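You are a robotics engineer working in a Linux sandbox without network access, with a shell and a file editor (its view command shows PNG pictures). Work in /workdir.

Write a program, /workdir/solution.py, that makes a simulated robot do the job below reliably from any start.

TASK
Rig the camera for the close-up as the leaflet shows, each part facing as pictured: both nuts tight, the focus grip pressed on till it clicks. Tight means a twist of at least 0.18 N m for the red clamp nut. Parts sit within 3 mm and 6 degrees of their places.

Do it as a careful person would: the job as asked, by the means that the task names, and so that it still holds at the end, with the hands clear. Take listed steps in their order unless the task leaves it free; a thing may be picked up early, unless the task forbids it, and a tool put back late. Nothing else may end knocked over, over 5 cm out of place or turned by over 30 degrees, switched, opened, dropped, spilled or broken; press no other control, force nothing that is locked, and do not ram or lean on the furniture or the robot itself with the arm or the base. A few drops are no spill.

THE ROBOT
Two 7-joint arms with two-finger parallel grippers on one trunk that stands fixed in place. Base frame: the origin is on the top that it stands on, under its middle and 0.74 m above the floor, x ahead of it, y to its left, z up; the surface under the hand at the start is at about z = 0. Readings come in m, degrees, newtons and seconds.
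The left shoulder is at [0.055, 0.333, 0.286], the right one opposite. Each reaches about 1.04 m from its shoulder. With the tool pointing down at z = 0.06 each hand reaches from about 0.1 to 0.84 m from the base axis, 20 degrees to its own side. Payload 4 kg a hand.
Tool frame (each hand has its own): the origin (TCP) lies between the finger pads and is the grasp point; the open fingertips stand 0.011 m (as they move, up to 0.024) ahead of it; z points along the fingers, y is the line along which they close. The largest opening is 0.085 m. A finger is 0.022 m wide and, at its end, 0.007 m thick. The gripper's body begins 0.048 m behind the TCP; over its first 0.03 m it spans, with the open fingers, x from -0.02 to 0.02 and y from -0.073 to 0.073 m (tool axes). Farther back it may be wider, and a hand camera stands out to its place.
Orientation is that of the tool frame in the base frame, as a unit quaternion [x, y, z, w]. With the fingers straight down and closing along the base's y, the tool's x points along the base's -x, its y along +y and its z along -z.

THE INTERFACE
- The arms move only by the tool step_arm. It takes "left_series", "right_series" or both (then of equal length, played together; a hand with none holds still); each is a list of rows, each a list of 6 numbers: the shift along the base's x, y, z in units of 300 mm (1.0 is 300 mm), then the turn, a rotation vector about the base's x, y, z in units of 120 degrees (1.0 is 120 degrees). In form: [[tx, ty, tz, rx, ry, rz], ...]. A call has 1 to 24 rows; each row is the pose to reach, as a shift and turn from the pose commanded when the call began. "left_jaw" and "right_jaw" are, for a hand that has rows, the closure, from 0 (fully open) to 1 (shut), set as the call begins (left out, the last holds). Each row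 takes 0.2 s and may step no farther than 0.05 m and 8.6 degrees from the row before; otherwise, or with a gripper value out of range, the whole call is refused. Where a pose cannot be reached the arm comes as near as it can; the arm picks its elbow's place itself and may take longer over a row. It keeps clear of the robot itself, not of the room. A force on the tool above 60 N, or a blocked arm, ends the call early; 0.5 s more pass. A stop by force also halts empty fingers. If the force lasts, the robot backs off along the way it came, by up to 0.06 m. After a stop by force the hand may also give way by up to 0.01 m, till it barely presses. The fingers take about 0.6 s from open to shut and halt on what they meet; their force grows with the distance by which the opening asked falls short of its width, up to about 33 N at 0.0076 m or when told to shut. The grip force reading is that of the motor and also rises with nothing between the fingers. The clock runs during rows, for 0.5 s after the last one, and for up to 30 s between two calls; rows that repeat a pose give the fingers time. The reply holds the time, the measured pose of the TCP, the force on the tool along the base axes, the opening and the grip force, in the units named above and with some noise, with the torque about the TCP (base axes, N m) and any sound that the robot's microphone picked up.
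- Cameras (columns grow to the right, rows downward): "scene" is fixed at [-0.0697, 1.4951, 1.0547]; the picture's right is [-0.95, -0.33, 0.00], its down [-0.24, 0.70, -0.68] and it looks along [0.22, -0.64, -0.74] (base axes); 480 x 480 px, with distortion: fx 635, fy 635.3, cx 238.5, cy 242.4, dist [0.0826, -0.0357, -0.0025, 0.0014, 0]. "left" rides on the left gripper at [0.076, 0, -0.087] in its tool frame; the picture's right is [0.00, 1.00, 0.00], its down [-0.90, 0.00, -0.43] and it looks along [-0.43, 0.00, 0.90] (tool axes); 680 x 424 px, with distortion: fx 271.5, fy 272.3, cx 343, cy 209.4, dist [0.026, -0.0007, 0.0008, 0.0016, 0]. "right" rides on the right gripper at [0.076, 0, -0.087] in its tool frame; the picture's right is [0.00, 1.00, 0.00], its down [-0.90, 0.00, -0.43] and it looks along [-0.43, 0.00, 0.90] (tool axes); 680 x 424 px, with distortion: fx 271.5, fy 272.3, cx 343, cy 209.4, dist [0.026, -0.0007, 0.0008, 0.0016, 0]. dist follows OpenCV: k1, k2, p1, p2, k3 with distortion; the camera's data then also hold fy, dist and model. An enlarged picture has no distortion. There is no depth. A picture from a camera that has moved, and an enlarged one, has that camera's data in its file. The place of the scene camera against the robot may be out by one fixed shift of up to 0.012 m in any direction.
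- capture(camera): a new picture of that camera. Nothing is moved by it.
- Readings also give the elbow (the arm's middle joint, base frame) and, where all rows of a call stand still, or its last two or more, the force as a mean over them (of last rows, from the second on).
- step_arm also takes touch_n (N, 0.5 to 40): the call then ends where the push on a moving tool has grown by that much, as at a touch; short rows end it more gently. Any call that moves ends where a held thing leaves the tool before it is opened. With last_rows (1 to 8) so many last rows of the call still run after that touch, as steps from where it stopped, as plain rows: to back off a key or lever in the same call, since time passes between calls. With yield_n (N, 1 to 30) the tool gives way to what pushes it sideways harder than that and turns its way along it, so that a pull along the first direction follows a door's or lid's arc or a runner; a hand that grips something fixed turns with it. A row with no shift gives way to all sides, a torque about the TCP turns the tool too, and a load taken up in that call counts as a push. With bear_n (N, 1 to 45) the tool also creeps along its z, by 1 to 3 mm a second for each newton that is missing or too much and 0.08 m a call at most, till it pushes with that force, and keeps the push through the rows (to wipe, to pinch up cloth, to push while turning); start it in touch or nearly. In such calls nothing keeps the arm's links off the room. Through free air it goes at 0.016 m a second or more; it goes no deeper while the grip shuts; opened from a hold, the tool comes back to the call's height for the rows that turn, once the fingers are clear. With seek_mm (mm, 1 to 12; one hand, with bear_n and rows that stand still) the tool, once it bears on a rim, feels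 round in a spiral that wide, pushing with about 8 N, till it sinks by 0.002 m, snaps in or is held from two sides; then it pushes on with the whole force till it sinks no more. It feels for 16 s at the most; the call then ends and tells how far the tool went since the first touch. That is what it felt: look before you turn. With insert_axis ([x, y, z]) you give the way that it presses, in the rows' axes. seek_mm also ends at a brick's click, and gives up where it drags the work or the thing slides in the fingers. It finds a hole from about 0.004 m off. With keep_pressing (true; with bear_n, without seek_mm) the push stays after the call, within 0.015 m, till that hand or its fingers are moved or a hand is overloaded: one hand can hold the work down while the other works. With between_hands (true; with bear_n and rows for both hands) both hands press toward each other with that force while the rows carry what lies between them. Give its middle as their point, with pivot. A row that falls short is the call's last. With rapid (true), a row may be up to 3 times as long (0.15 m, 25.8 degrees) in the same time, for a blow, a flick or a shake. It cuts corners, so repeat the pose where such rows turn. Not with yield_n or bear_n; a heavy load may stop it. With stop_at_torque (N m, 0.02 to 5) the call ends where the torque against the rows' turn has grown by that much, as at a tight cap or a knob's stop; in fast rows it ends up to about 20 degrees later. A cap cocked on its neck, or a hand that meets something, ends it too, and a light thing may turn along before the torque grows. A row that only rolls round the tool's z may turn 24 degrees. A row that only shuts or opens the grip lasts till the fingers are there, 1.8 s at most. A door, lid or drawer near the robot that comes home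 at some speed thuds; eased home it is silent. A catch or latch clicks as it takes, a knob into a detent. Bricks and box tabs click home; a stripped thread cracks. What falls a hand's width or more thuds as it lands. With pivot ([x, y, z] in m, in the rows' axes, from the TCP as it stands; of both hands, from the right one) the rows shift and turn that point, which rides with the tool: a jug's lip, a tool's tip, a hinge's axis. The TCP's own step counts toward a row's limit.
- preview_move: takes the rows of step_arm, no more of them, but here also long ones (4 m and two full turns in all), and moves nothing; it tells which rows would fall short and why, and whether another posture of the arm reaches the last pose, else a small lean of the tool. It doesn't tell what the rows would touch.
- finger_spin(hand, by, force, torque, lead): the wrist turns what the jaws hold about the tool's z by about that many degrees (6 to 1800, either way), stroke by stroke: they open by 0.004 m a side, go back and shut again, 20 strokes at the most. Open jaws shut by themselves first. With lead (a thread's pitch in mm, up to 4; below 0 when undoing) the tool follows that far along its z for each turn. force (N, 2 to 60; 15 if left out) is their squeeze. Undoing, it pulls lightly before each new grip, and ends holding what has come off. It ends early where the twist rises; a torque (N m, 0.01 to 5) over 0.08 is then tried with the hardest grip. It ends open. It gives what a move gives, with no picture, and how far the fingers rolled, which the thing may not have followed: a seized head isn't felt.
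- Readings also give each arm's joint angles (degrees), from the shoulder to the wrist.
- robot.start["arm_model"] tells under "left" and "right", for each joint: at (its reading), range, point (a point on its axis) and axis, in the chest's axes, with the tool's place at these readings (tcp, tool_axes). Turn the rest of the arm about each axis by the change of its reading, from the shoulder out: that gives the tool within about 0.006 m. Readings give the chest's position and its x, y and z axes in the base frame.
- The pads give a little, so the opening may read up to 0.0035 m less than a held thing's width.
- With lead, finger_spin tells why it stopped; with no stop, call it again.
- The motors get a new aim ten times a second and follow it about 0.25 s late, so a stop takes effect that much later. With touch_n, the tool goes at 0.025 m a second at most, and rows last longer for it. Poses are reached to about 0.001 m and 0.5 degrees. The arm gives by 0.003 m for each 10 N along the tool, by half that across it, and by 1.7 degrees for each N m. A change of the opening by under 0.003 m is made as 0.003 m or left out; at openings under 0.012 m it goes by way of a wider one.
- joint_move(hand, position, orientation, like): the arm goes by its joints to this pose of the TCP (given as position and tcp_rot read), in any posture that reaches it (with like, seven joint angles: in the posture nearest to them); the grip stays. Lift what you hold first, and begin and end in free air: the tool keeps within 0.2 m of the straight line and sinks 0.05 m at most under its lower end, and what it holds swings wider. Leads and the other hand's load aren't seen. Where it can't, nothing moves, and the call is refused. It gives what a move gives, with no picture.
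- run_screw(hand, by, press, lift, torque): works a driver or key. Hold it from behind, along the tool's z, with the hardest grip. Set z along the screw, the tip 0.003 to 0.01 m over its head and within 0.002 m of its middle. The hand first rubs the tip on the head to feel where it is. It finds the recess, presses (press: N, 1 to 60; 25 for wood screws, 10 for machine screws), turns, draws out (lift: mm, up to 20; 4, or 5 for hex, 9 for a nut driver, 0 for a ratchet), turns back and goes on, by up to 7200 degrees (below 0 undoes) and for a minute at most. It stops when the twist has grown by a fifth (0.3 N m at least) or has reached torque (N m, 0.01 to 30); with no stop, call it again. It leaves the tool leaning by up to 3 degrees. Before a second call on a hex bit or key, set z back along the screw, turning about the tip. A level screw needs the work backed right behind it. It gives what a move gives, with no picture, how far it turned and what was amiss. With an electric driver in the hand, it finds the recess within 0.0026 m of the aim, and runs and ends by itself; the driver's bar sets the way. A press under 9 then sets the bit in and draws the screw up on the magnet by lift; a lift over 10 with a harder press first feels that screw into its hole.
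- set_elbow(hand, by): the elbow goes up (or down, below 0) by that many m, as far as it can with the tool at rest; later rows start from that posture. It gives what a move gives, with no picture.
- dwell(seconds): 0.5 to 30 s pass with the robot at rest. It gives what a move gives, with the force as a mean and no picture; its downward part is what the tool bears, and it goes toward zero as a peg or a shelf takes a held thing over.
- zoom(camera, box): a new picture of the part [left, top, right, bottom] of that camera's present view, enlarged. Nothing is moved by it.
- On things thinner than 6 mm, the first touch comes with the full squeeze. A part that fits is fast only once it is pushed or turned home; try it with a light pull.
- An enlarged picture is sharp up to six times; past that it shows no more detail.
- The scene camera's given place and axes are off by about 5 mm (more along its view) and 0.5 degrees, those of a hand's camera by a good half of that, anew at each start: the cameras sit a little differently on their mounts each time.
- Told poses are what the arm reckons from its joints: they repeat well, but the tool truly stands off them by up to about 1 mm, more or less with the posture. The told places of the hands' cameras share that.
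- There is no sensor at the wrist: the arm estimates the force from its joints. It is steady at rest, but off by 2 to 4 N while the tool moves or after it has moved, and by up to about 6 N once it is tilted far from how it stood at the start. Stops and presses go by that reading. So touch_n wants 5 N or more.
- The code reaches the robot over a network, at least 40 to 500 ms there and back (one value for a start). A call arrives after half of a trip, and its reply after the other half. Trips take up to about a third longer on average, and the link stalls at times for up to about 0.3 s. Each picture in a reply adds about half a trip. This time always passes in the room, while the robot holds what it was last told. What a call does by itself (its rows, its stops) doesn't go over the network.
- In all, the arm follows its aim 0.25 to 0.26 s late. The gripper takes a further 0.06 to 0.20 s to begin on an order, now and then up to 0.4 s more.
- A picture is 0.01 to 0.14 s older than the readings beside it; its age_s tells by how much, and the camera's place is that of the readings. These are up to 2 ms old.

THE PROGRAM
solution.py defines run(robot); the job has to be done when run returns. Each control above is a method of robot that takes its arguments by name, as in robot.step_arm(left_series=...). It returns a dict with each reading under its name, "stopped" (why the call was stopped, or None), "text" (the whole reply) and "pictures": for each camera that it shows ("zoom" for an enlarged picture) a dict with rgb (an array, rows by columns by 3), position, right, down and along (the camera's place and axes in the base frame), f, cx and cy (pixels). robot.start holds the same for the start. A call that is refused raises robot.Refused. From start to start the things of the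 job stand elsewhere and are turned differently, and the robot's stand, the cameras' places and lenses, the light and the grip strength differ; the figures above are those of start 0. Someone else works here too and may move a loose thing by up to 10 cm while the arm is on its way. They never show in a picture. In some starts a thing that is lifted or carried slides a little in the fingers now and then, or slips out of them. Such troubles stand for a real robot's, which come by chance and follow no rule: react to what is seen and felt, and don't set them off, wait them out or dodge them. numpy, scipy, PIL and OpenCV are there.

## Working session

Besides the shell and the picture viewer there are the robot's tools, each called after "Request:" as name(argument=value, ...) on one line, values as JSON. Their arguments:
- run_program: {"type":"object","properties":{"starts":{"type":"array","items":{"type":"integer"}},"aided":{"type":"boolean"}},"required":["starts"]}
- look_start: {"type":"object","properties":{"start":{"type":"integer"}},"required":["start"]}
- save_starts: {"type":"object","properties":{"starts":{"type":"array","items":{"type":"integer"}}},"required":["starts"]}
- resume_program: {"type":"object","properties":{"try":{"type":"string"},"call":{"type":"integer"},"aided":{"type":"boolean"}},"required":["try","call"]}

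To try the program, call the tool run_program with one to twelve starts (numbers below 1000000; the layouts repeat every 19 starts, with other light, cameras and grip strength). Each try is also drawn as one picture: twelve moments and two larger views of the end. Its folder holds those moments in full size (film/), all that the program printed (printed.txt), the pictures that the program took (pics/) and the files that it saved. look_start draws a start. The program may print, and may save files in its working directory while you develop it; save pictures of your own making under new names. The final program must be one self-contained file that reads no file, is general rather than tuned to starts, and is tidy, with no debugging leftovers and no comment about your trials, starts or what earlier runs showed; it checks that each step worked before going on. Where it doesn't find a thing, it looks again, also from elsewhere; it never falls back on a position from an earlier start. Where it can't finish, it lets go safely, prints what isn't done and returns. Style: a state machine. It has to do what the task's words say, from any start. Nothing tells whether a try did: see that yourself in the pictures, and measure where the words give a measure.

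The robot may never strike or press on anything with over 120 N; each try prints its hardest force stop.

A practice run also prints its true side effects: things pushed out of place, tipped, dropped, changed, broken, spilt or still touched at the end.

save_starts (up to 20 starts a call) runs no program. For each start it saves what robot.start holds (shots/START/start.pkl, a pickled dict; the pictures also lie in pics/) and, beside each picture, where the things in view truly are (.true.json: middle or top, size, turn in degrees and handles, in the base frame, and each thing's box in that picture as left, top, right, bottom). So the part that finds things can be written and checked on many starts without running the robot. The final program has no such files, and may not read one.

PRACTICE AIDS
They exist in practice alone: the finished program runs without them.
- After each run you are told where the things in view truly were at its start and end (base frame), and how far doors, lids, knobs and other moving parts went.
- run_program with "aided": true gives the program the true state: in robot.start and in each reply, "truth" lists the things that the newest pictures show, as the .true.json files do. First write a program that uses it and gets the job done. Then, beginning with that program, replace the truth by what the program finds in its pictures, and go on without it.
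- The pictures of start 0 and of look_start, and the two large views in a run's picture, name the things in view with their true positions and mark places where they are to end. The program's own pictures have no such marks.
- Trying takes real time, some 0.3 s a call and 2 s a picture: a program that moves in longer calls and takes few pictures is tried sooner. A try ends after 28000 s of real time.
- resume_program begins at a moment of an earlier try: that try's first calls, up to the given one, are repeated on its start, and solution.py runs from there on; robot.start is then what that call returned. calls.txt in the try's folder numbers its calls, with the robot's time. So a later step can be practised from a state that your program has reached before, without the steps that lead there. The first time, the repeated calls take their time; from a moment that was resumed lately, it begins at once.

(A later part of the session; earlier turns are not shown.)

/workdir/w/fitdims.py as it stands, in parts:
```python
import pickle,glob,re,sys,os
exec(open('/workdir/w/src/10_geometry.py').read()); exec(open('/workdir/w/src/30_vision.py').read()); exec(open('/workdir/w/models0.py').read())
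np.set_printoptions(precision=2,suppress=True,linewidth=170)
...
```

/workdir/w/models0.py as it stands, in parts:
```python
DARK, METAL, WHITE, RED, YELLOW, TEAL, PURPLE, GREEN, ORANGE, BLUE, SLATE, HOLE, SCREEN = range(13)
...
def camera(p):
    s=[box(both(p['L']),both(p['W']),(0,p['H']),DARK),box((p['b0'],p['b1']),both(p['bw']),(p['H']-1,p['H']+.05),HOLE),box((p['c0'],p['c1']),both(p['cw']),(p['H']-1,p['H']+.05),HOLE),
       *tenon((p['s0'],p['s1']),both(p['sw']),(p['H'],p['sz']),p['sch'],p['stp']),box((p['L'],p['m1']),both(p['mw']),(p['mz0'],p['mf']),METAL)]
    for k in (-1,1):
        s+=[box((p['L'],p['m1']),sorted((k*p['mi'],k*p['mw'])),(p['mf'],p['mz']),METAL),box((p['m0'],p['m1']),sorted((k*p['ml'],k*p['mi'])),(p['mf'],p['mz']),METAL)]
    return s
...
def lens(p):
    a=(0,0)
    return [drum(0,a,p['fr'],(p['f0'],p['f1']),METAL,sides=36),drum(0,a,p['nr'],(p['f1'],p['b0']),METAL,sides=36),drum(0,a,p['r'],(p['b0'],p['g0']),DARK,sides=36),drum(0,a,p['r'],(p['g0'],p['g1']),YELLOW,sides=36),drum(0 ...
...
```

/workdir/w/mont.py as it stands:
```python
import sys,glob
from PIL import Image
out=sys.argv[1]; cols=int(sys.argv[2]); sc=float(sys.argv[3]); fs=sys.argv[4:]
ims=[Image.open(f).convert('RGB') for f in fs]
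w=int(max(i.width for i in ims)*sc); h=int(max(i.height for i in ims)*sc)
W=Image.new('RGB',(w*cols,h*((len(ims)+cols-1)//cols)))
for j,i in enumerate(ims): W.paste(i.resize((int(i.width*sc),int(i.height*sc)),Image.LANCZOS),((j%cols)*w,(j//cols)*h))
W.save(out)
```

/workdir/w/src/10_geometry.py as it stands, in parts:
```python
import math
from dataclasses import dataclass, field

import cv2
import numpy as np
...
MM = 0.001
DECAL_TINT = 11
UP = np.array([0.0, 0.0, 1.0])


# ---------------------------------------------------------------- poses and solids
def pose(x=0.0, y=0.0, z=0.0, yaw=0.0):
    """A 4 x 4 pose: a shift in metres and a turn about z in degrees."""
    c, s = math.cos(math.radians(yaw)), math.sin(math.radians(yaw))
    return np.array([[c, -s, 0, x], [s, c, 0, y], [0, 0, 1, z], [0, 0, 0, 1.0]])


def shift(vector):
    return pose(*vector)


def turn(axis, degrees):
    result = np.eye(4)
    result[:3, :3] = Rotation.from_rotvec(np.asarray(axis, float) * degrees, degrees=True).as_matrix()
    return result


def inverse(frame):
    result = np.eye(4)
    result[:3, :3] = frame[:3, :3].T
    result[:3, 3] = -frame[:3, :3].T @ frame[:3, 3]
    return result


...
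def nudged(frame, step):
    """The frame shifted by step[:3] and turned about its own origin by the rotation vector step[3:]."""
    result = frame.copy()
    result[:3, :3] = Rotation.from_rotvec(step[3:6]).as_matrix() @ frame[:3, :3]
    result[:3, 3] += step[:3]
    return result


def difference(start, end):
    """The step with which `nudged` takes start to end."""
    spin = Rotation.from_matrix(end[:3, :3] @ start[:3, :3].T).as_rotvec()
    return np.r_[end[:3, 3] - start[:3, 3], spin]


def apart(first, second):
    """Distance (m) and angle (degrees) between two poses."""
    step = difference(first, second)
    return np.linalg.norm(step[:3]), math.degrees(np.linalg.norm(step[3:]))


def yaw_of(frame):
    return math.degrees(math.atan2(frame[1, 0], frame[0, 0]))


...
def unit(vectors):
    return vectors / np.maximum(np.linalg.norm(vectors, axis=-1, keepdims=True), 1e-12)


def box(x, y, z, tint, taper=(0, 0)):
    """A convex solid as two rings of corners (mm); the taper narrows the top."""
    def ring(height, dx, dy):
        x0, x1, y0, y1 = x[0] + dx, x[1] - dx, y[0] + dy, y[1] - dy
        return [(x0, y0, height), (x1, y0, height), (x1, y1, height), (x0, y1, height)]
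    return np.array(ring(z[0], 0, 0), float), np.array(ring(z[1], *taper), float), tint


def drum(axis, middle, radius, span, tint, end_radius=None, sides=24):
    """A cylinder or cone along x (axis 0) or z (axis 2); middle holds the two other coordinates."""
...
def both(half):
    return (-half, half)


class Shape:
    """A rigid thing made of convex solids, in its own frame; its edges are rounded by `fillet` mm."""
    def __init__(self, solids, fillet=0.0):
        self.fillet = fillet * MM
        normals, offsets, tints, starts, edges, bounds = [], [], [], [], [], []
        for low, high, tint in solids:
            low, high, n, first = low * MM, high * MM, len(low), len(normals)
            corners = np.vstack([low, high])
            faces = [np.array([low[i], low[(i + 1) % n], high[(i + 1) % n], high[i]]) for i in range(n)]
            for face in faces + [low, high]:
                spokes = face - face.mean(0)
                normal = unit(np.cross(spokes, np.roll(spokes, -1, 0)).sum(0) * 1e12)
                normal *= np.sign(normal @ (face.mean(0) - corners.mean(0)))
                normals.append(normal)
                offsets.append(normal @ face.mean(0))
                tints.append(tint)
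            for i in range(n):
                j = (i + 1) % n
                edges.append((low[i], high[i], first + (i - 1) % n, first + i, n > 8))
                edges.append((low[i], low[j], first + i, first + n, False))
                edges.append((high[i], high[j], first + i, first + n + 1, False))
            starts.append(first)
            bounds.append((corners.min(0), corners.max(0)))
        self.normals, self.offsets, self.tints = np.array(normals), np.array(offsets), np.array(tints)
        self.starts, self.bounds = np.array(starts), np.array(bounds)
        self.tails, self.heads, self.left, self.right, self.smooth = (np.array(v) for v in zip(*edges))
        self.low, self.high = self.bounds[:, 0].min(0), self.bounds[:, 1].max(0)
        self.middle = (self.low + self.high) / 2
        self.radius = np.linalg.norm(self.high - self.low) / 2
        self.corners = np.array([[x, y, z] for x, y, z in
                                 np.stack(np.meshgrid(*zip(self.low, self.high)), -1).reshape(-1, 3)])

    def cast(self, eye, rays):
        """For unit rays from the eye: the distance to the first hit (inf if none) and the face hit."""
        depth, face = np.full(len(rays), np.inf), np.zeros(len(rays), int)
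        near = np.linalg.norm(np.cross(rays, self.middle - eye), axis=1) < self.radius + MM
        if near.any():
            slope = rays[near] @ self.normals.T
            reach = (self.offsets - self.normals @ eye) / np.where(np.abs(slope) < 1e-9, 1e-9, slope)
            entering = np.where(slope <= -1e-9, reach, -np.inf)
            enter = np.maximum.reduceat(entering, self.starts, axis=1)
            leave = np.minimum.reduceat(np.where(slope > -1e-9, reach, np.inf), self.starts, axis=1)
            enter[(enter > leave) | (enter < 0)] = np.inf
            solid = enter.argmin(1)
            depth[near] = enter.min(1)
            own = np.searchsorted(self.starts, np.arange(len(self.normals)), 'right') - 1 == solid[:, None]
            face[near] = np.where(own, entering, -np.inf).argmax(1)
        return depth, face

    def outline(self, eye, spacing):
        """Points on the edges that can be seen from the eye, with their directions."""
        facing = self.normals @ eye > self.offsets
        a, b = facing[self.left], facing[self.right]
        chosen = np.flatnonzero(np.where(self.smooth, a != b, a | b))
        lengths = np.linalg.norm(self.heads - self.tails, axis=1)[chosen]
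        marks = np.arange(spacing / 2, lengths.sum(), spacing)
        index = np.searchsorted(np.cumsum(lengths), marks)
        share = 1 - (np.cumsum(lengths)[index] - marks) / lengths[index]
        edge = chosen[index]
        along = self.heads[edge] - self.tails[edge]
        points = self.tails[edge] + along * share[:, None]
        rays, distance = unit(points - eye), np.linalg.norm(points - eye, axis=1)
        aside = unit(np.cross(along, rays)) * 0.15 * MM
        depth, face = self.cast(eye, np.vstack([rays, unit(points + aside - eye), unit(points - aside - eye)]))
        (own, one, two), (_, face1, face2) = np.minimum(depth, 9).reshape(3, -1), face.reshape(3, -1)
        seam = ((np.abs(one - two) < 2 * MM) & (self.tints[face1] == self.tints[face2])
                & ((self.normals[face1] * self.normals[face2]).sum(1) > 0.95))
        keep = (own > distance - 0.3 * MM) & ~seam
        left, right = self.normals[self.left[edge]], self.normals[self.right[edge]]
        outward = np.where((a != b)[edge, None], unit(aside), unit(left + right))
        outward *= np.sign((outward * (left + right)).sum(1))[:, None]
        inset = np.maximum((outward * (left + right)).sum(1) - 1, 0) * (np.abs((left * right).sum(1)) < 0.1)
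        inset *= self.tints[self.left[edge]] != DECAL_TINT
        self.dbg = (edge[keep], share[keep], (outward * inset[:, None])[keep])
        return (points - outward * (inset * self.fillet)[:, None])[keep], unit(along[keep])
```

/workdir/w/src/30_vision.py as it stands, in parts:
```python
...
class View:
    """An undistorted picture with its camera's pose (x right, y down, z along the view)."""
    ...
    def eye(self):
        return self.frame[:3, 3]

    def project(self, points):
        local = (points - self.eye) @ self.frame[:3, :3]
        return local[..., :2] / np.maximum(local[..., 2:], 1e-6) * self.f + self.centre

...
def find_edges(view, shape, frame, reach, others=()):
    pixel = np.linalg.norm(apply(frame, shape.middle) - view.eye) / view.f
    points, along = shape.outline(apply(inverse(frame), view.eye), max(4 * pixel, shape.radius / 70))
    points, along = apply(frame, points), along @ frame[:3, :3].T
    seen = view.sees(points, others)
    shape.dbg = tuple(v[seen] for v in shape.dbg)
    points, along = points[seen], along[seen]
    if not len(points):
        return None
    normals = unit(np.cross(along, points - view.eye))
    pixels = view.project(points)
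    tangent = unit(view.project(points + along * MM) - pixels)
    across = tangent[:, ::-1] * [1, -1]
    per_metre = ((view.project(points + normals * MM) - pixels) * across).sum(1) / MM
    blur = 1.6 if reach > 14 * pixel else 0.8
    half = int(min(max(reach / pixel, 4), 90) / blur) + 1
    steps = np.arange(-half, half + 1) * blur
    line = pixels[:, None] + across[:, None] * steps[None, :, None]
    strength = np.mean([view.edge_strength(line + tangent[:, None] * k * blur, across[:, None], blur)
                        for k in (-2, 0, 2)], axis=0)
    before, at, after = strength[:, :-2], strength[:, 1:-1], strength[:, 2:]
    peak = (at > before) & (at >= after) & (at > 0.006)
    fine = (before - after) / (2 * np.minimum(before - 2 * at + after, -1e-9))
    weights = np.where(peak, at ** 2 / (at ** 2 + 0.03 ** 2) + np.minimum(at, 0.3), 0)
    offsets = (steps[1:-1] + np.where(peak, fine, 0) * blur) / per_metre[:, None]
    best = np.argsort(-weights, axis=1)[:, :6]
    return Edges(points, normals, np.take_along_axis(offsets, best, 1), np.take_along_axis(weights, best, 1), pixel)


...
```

View /workdir/w/a.png

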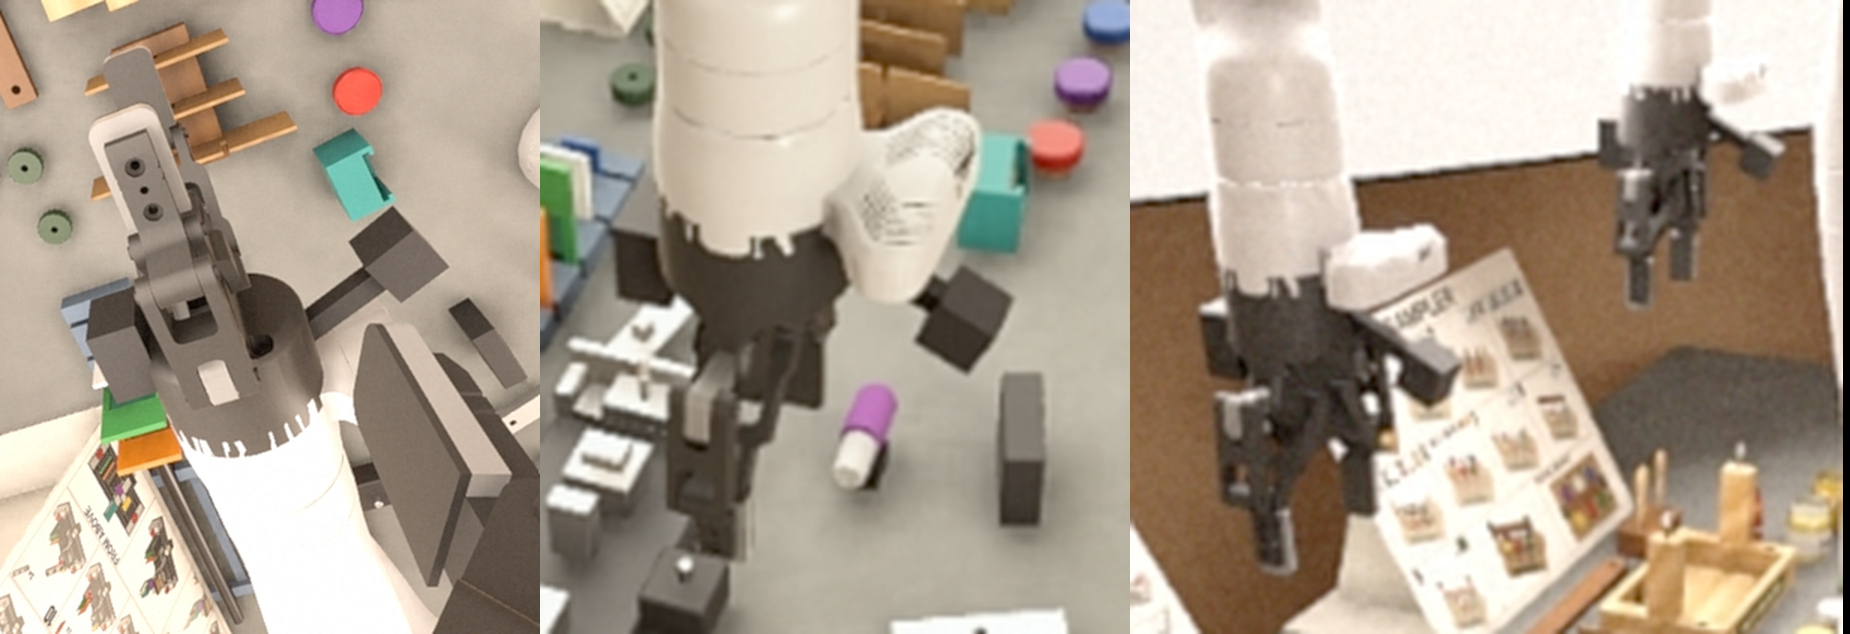

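```bash
cd /workdir
cd w; cat > src/20_parts.py <<'EOF'


# ---------------------------------------------------------------- the kit (all sizes in mm)
# The sled's x runs from the camera toward the hood; its focus block is on the -y side.

def span(sign, a, b):
    return sorted((sign * a, sign * b))


def tenon(x, y, z):
    return [box(x, y, (z[0], z[1] - 2), METAL), box(x, y, (z[1] - 2, z[1]), METAL, (1.2, 1.2))]


def opening(x, y, top):
    return box(x, y, (top - 1, top + 0.05), HOLE)


def pin(middle, radius, z):
    return [drum(2, middle, radius, (z[0], z[1] - 1), METAL, sides=12),
            drum(2, middle, radius, (z[1] - 1, z[1]), METAL, radius - 1, sides=12)]


def sled_shape():
    solids = [box(both(154.5), both(50), (0, 15), DARK), box((1, 39), (-85.7, -49), (0, 29.7), DARK),
              *pin((20, -68), 4.1, (29.7, 42.3)), box((26, 40.2), both(12), (15, 53.4), METAL),
              box((62, 98.2), both(19), (15, 37.8), METAL), *tenon((71.9, 88.2), both(12.1), (37.8, 47.2)),
              box((-83.1, -17), both(19), (15, 39.8), METAL), *tenon((-70.2, -29.8), both(8.1), (39.8, 52.3))]
    for end in (-1, 1):
        saddle = span(end, 123, 147.3)
        solids += [box(span(end, 147.3, 154.2), both(50), (15, 45.9), METAL), box(saddle, both(50), (15, 22.3), METAL),
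                   *pin((end * STUD, 0), 3, (34.2, 64.2))]
        for y in (both(22), (38, 50), (-50, -38)):
            solids += [box(saddle, y, (22.3, 31.2), METAL), box(saddle, y, (31.2, 34.2), METAL, (0, 1.9))]
    return Shape(solids, 0.7)


def camera_shape():
    solids = [box(both(35), both(29), (0, 71.8), DARK), opening((-31.1, -8.9), both(19.1), 71.8),
              opening((-3.2, 2.1), both(12.6), 71.8), *tenon((14.9, 27.1), both(12.1), (71.8, 81)),
              box((35, 46.1), both(29.1), (4, 9), METAL)]
    for side in (-1, 1):
        solids += [box((35, 46.1), span(side, 25.6, 29.1), (9, 50), METAL),
                   box((39.8, 46.1), span(side, 19.6, 25.6), (9, 50), METAL)]
    return Shape(solids, 0.9)


def floodlight_shape():
    solids = [box(both(14), both(27), (0, 46), TEAL), box((14, 22.8), both(27), (0, 7), TEAL)]
    for side in (-1, 1):
        solids += [box((14, 22.8), span(side, 22.6, 27), (7, 46), TEAL),
                   box((19.2, 22.8), span(side, 19, 22.6), (7, 46), TEAL)]
    return Shape(solids, 0.7)


def lens_shape():
    rings = [(25, -31.1, -28, METAL), (19.1, -28, -20, CHROME), (24, -20, 24, DARK), (24, 24, 27.2, YELLOW),
             (24, 27.2, 32, DARK)]
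    return Shape([drum(0, (0, 0), radius, (a, b), tint, sides=32) for radius, a, b, tint in rings])


def card_rack_shape():
    cuts = (-80, -63.6, -56.4, -23.6, -16.4, 17.2, 22.8, 57.2, 62.8, 80)
    return Shape([box(both(80), both(33), (0, 4), SLATE)]
                 + [box(cuts[i:i + 2], both(33), (4, 19.7), SLATE) for i in range(0, 10, 2)], 0.3)


def plain(x, y, height, tint, fillet, *extras):
    return Shape([box(both(x / 2), both(y / 2), (0, height), tint), *extras], fillet)


STUD = 134.7
SHAPES = {
    'sled': sled_shape(),
    'rod': Shape([drum(0, (0, 0), 7.4, both(146), DARK)]),
    'clamp': plain(24, 90, 12, METAL, 0.3, drum(2, (0, 0), 3.7, (11, 12.05), HOLE, sides=16)),
    'nut': Shape([drum(2, (0, 0), 8, (0, 5), CHROME, sides=12), drum(2, (0, 0), 14.3, (5, 18.2), RED),
                  drum(2, (0, 0), 3.2, (17, 18.25), HOLE, sides=16)], 0.5),
    'grip': Shape([drum(2, (0, 0), 15.6, (0, 20.4), WHITE)]),
    'camera': camera_shape(),
    'lens': lens_shape(),
    'cartridge': plain(4.1, 24, 36, BLUE, 0.1),
    'battery': plain(21, 37, 50, YELLOW, 0.3),
    'hood': plain(48, 76, 78, DARK, 1.0, *(opening(span(s, 8.3, 15.7), both(31), 78) for s in (-1, 1))),
    'green': plain(6, 60, 85, GREEN, 0.5),
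    'orange': plain(6, 60, 85, ORANGE, 0.5),
    'bar': plain(26, 156, 14, METAL, 0.4, *(solid for y in (-60, 0, 60)
                                            for solid in tenon(both(5), (y - 5, y + 5), (14, 25.2)))),
    'floodlight': floodlight_shape(),
    'microphone': Shape([box(both(12.1), both(12.1), (0, 18), DARK), drum(0, (0, 29), 9, (-30, -4.3), CHROME),
                         drum(0, (0, 29), 12, (-4.3, 28.5), PURPLE), drum(0, (0, 29), 12, (28.5, 34), PURPLE, 8)], 1.3),
    'monitor': plain(68, 22, 52, DARK, 1.6),
    'diffuser': plain(4.2, 44, 60, WHITE, 0.1),
    'card rack': card_rack_shape(),
    'rod rack': Shape([box(span(end, 92, 108.2), both(40.3), (0, 11.6), SLATE) for end in (-1, 1)]
                      + [box(both(92), both(5.9), (0, 4.2), SLATE)], 0.3),
}
EOF
python3 - <<'EOF'
s=open('src/10_geometry.py').read()
s=s.replace("DECAL_TINT = 11\n","").replace("DECAL_TINT","HOLE")
s=s.replace("UP = np.array([0.0, 0.0, 1.0])\n","UP = np.array([0.0, 0.0, 1.0])\nDARK, METAL, WHITE, RED, YELLOW, TEAL, PURPLE, GREEN, ORANGE, BLUE, SLATE, HOLE, CHROME = range(13)\n")
s=s.replace("chosen = np.flatnonzero(np.where(self.smooth, a != b, a | b))","chosen = np.flatnonzero(np.where(self.smooth, a != b, a | b) & (self.tints[self.left] != CHROME))")
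s=s.replace("        self.dbg = (edge[keep], share[keep], (outward * inset[:, None])[keep])\n","")
s=s.replace('''    def cast(self, eye, rays):''','''    def distance(self, points):
        """A lower bound on each point's distance from the shape, below zero inside it."""
        return np.maximum.reduceat(points @ self.normals.T - self.offsets, self.starts, axis=1).min(1)

    def skin(self, spacing):
        """Points spread over the surface of the solids."""
        points = []
        for low, high in self.rings:
            ring = np.hstack([low, high])
            lengths = np.r_[0, np.cumsum(np.linalg.norm(np.roll(low, -1, 0) - low, axis=1))]
            marks = np.arange(0, lengths[-1], spacing)
            if len(low) <= 8:
                marks = np.r_[marks, lengths[:-1]]
            ring = np.stack([np.interp(marks, lengths, np.r_[column, column[0]]) for column in ring.T], 1)
            rows = int(np.linalg.norm(high - low, axis=1).max() / spacing) + 2
            points += [ring[:, :3] + (ring[:, 3:] - ring[:, :3]) * t for t in np.linspace(0, 1, rows)]
            for cap in (ring[:, :3], ring[:, 3:]):
                rows = int(np.linalg.norm(cap - cap.mean(0), axis=1).min() / spacing) + 1
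                points += [cap.mean(0) + (cap - cap.mean(0)) * t for t in np.arange(rows) / rows]
        points = np.vstack(points)
        return points[np.unique(np.round(points / spacing * 2), axis=0, return_index=True)[1]]

    def cast(self, eye, rays):''')
s=s.replace("        self.fillet = fillet * MM\n","        self.fillet = fillet * MM\n        self.rings = [(low * MM, high * MM) for low, high, _ in solids]\n")
s=s.replace('''        self.corners = np.array([[x, y, z] for x, y, z in
                                 np.stack(np.meshgrid(*zip(self.low, self.high)), -1).reshape(-1, 3)])''','''        self.corners = np.stack(np.meshgrid(*zip(self.low, self.high)), -1).reshape(-1, 3)''')
s=s.replace("from dataclasses import dataclass, field\n","from dataclasses import dataclass, field\nfrom functools import lru_cache\n")
open('src/10_geometry.py','w').write(s)
s=open('src/30_vision.py').read()
s=s.replace("    shape.dbg = tuple(v[seen] for v in shape.dbg)\n","")
open('src/30_vision.py','w').write(s)
EOF
cat > src/50_arm.py <<'EOF'


# ---------------------------------------------------------------- the arms

UPPER_ARM, FOREARM, WRIST = 0.4208, 0.3143, 0.3095
FULL_OPENING = 0.0853
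STRAIGHT_DOWN = np.diag([-1.0, 1.0, -1.0, 1.0])


class Setback(Exception):
    """A step did not work out; the state machine decides what to try next."""


def fingertip(width):
    """How far the fingertips stand ahead of the TCP at an opening."""
    return math.sqrt(0.0571 ** 2 - (width / 2 - 0.005) ** 2) - 0.032


@lru_cache(maxsize=None)
def gripper_shape(millimetres, slack=0.0):
    """Fingers, links and palm at an opening; slack (mm) pads them for hiding parts of a picture."""
    inner, tip = millimetres / 2, fingertip(millimetres * MM) / MM
    solids = [box(both(20 + slack), both(40), (-100, -47), DARK)]
    for side in (-1, 1):
        def slab(half, corners):
            return (*(np.array([(x, side * y, z) for y, z in corners]) for x in both(half + slack)), DARK)
        near, far, end = inner - slack / 2, inner + 7.3 + slack, tip + 2 * slack
        solids += [slab(11, [(near, end), (far, end), (far, tip - 38), (near, tip - 38)]),
                   slab(9, [(inner + 7, tip - 9), (far + 2, tip - 9), (far + 3, tip - 38), (inner + 7, tip - 38)]),
                   slab(19.5, [(inner + 1, end - 38), (inner + 13, end - 34), (inner + 32 + slack, end - 46),
                               (72 + slack, -90), (8, -100)])]
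    return Shape(solids)


WRIST_SKIN = Shape([drum(2, (0, 0), 40, (-310, -90), DARK), box((-53, -30), both(20), (-128, -78), DARK),
                    box((38, 96), both(20), (-112, -68), DARK), box((35, 92), both(47), (-180, -130), DARK)]).skin(0.02)


@lru_cache(maxsize=None)
def hand_skin(millimetres, spacing):
    """Surface points of the whole hand: the pads first, then the rest."""
    points = gripper_shape(millimetres).skin(spacing)
    pads = points[:, 2] > fingertip(millimetres * MM) - 0.034
    rest = points[~pads]
    rest = rest[np.unique(np.round(rest / 0.009), axis=0, return_index=True)[1]]
    return points[pads], np.vstack([rest, WRIST_SKIN])


def tool_pose(position, yaw, lean=(0.0, 0.0)):
    """The tool pointing down at a yaw, then leaning about its own x and y (degrees)."""
    return pose(*position, yaw) @ STRAIGHT_DOWN @ turn([lean[0], lean[1], 0], 1)


def yaw_and_lean(tool):
    """The inverse of tool_pose for the orientation."""
    up = -tool[2, :3]
    axis = np.cross(up, UP)
    lean = unit(axis) * math.degrees(math.atan2(np.linalg.norm(axis), up[2]))
    return yaw_of(tool @ turn(-lean, 1) @ STRAIGHT_DOWN), lean[:2]


class Arm:
    """One arm with its gripper and hand camera."""

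    def __init__(self, link, side):
        self.link, self.side, self.sign = link, side, 1 if side == 'left' else -1
        self.shoulder = np.array(link.reply['chest position']) if 'chest position' in link.reply else UP * 0.2856
        base = link.robot.start['arm_model'][side]['point']
        self.shoulder = self.shoulder + [base[0][0], base[0][1], base[1][2]]
        self.lens = link.robot.start['pictures'][side]
        self.told_mount = inverse(self.tool) @ frame_of(self.lens)
        self.correction = np.eye(4)
        self.calibrated = False

    def reading(self, name):
        return self.link.reply[f'{self.side}_{name}']

    @property
    def tool(self):
        frame = shift(self.reading('position'))
        frame[:3, :3] = Rotation.from_quat(self.reading('tcp_rot')).as_matrix()
        return frame

    @property
    def width(self):
        return self.reading('grip_width')

    @property
    def mount(self):
        return self.told_mount @ self.correction

    def posture(self, tool):
        """Joint angles and elbow with the elbow up, or None where the pose is out of reach."""
        wrist = tool[:3, 3] - WRIST * tool[:3, 2] - self.shoulder
        cosine = (wrist @ wrist - UPPER_ARM ** 2 - FOREARM ** 2) / (2 * UPPER_ARM * FOREARM)
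        if not -0.8 < cosine < 0.975:
            return None
        bend, bearing = math.acos(cosine), math.atan2(wrist[1], wrist[0])
        lift = (math.atan2(math.hypot(*wrist[:2]), wrist[2])
                - math.atan2(FOREARM * math.sin(bend), UPPER_ARM + FOREARM * cosine))
        out, aside = (np.array([math.cos(a), math.sin(a), 0]) for a in (bearing, bearing + math.pi / 2))
        forearm = out * math.sin(lift + bend) + UP * math.cos(lift + bend)
        under = out * math.cos(lift + bend) - UP * math.sin(lift + bend)
        hand = np.array([under, aside, forearm]) @ tool[:3, :3]
        joints = np.degrees([-self.sign * bearing, lift, 0, bend, self.sign * math.atan2(hand[1, 2], hand[0, 2]),
                             math.acos(np.clip(hand[2, 2], -1, 1)), self.sign * math.atan2(-hand[2, 1], hand[2, 0])])
        if not 12 < joints[5] < 113 or abs(joints[0]) > 150 or abs(joints[4]) > 100:
            return None
        return joints, self.shoulder + UPPER_ARM * (out * math.sin(lift) + UP * math.cos(lift))

    def play(self, poses, width=None, **options):
        """Runs through the poses, one a row; gives why it stopped early, or None."""
        for first in range(0, len(poses), 20):
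            now = self.tool
            steps = [difference(now, goal) for goal in poses[first:first + 20]]
            rows = [np.r_[step[:3] / 0.3, np.degrees(step[3:]) / 120].tolist() for step in steps]
            if width is not None:
                options[f'{self.side}_jaw'] = float(np.clip(1 - width / FULL_OPENING, 0, 1))
            reply = self.link.call('step_arm', **{f'{self.side}_series': rows}, **options)
            if reply['stopped']:
                return reply['stopped']
            distance, angle = apart(self.tool, poses[first:first + 20][-1])
            if 'out of reach' in reply['text'] and (distance > 3 * MM or angle > 1.5):
                return 'out of reach'
        return None

    def line(self, goal, pace=0.04, width=None, **options):
        """A straight move; pace is the length of a row."""
        return self.play(between(self.tool, goal, pace), width, **options)

    def set_width(self, width):
        self.play([self.tool], width)

    def look(self, points=None, margin=0.0):
        """A picture enlarged on the given points, or of the whole view."""
        size = np.array(self.lens['rgb'].shape[1::-1])
        low, high = np.zeros(2), size
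        if points is not None:
            wide = View(self.lens['rgb'], self.tool @ self.mount, self.lens['f'], self.lens['cx'], self.lens['cy'])
            pixels = np.clip(wide.project(points), 0, size)
            pad = margin * wide.f / np.linalg.norm(points.mean(0) - wide.eye) + 4
            low, high = np.maximum(pixels.min(0) - pad, 0), np.minimum(pixels.max(0) + pad, size)
            half = size / 2 * np.clip(((high - low) / size).max(), 0.2, 1)
            middle = np.clip((low + high) / 2, half, size - half)
            low, high = middle - half, middle + half
        picture = self.link.call('zoom', camera=self.side, box=[int(round(v)) for v in (*low, *high)])['pictures']['zoom']
        fingers = (gripper_shape(round(self.width / MM), 1.5), self.tool)
        return View(picture['rgb'], frame_of(picture) @ self.correction, picture['f'], picture['cx'], picture['cy'],
                    [fingers])


def between(start, goal, pace):
    """Evenly spaced poses on the straight way to the goal."""
    step = difference(start, goal)
    count = max(1, math.ceil(max(np.linalg.norm(step[:3]) / pace, math.degrees(np.linalg.norm(step[3:])) / 7)))
    return [nudged(start, step * (i + 1) / count) for i in range(count)]


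def frame_of(picture):
    frame = shift(picture['position'])
    frame[:3, :3] = Rotation.from_matrix(np.c_[picture['right'], picture['down'], picture['along']]).as_matrix()
    return frame


class Link:
    """The robot and its latest reply."""

    def __init__(self, robot):
        self.robot, self.reply = robot, robot.start

    def call(self, name, **arguments):
        try:
            reply = getattr(self.robot, name)(**arguments)
        except self.robot.Refused as refusal:
            raise Setback(f'{name} was refused: {refusal}') from None
        self.reply = {**self.reply, **reply}
        return reply
EOF
cat > exp_survey.py <<'EOF'

import pickle, os
def keep(name, v):
    os.makedirs('my', exist_ok=True)
    cv2.imwrite(f'my/{name}.png', v.rgb[..., ::-1]); pickle.dump((v.frame, v.f, v.centre, [b[1] for b in v.blockers]), open(f'my/{name}.pkl', 'wb'))
def polar(arm, r, az, z, roll=0, lean=0):
    return tool_pose([*(arm.shoulder[:2] + r * np.array([math.cos(math.radians(az)), math.sin(math.radians(az))])), z], az + 180 + roll, (0, lean))
def swing(arm, goal):
    a = arm.tool
    def co(t):
        d = t[:2, 3] - arm.shoulder[:2]; y, l = yaw_and_lean(t)
        return np.r_[np.hypot(*d), math.degrees(math.atan2(d[1], d[0])), t[2, 3], y, l]
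    c0, c1 = co(a), co(goal)
    q0 = arm.posture(a)[0][6]; q0 += round((arm.reading('joint angles')[6] - q0) / 360) * 360
    q1 = arm.posture(goal)[0][6]
    want = c0[3] + (c1[1] - c0[1]) - arm.sign * (q1 - q0)
    c1[3] += round((want - c1[3]) / 360) * 360
    n = int(max(np.hypot(np.hypot(c1[0] - c0[0], c1[2] - c0[2]), math.radians(c1[1] - c0[1]) * max(c0[0], c1[0])) / .044, np.linalg.norm(c1[3:] - c0[3:]) / 7.5)) + 1
    P = []
    for i in range(n):
        c = c0 + (c1 - c0) * (i + 1) / n
        P.append(tool_pose([*(arm.shoulder[:2] + c[0] * np.array([math.cos(math.radians(c[1])), math.sin(math.radians(c[1]))])), c[2]], c[3], c[4:]))
    r = arm.play(P)
    if r: print('swing', r, arm.reading('joint angles'))
def run(robot):
    link = Link(robot); L, R = Arm(link, 'left'), Arm(link, 'right')
    for a in (R, L):
        t = a.tool; t[2, 3] = 0.36; a.line(t)
    swing(R, polar(R, 0.38, -60, 0.38))
    for k, (r, az, z, lean) in enumerate([(0.3, 85, 0.37, 0), (0.53, 62, 0.37, 12), (0.55, 25, 0.37, 12), (0.55, -12, 0.37, 12), (0.58, -48, 0.37, 15), (0.42, -72, 0.37, 0), (0.3, -30, 0.37, 0), (0.3, 25, 0.37, 0)]):
        swing(L, polar(L, r, az, z, 0, lean))
        keep(f's{k}', L.look())
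    print(L.reading('joint angles'), L.posture(L.tool)[0].round())
    y = [t for t in robot.start['truth'] if t['name'].startswith('green')][0]['centre'][1] + 0.24
    az = math.degrees(math.atan2(y - 0.33, 0.3))
    swing(L, tool_pose([0.36, y, 0.36], 180, (0, 45)))
    keep('leaf', L.look(np.array([[0.525, y - 0.22, 0], [0.525, y + 0.22, 0], [0.66, y - 0.22, 0.25], [0.66, y + 0.22, 0.25]])))
EOF
cat src/*.py > /tmp/t.py; cat >> /tmp/t.py <<'EOF'
t=tool_pose([.3,.2,.1],40,(5,20)); print(yaw_and_lean(t), tool_pose([0,0,0],180,(0,20))[:3,2])
print([len(x) for x in hand_skin(40,.004)], fingertip(.085),fingertip(.024))
EOF
python3 /tmp/t.py
```

```text
(39.99999999999999, array([ 5., 20.])) [ 3.42020143e-01 -4.18853874e-17 -9.39692621e-01]
[450, 912] 0.011059958197843146 0.02466930386020283
```

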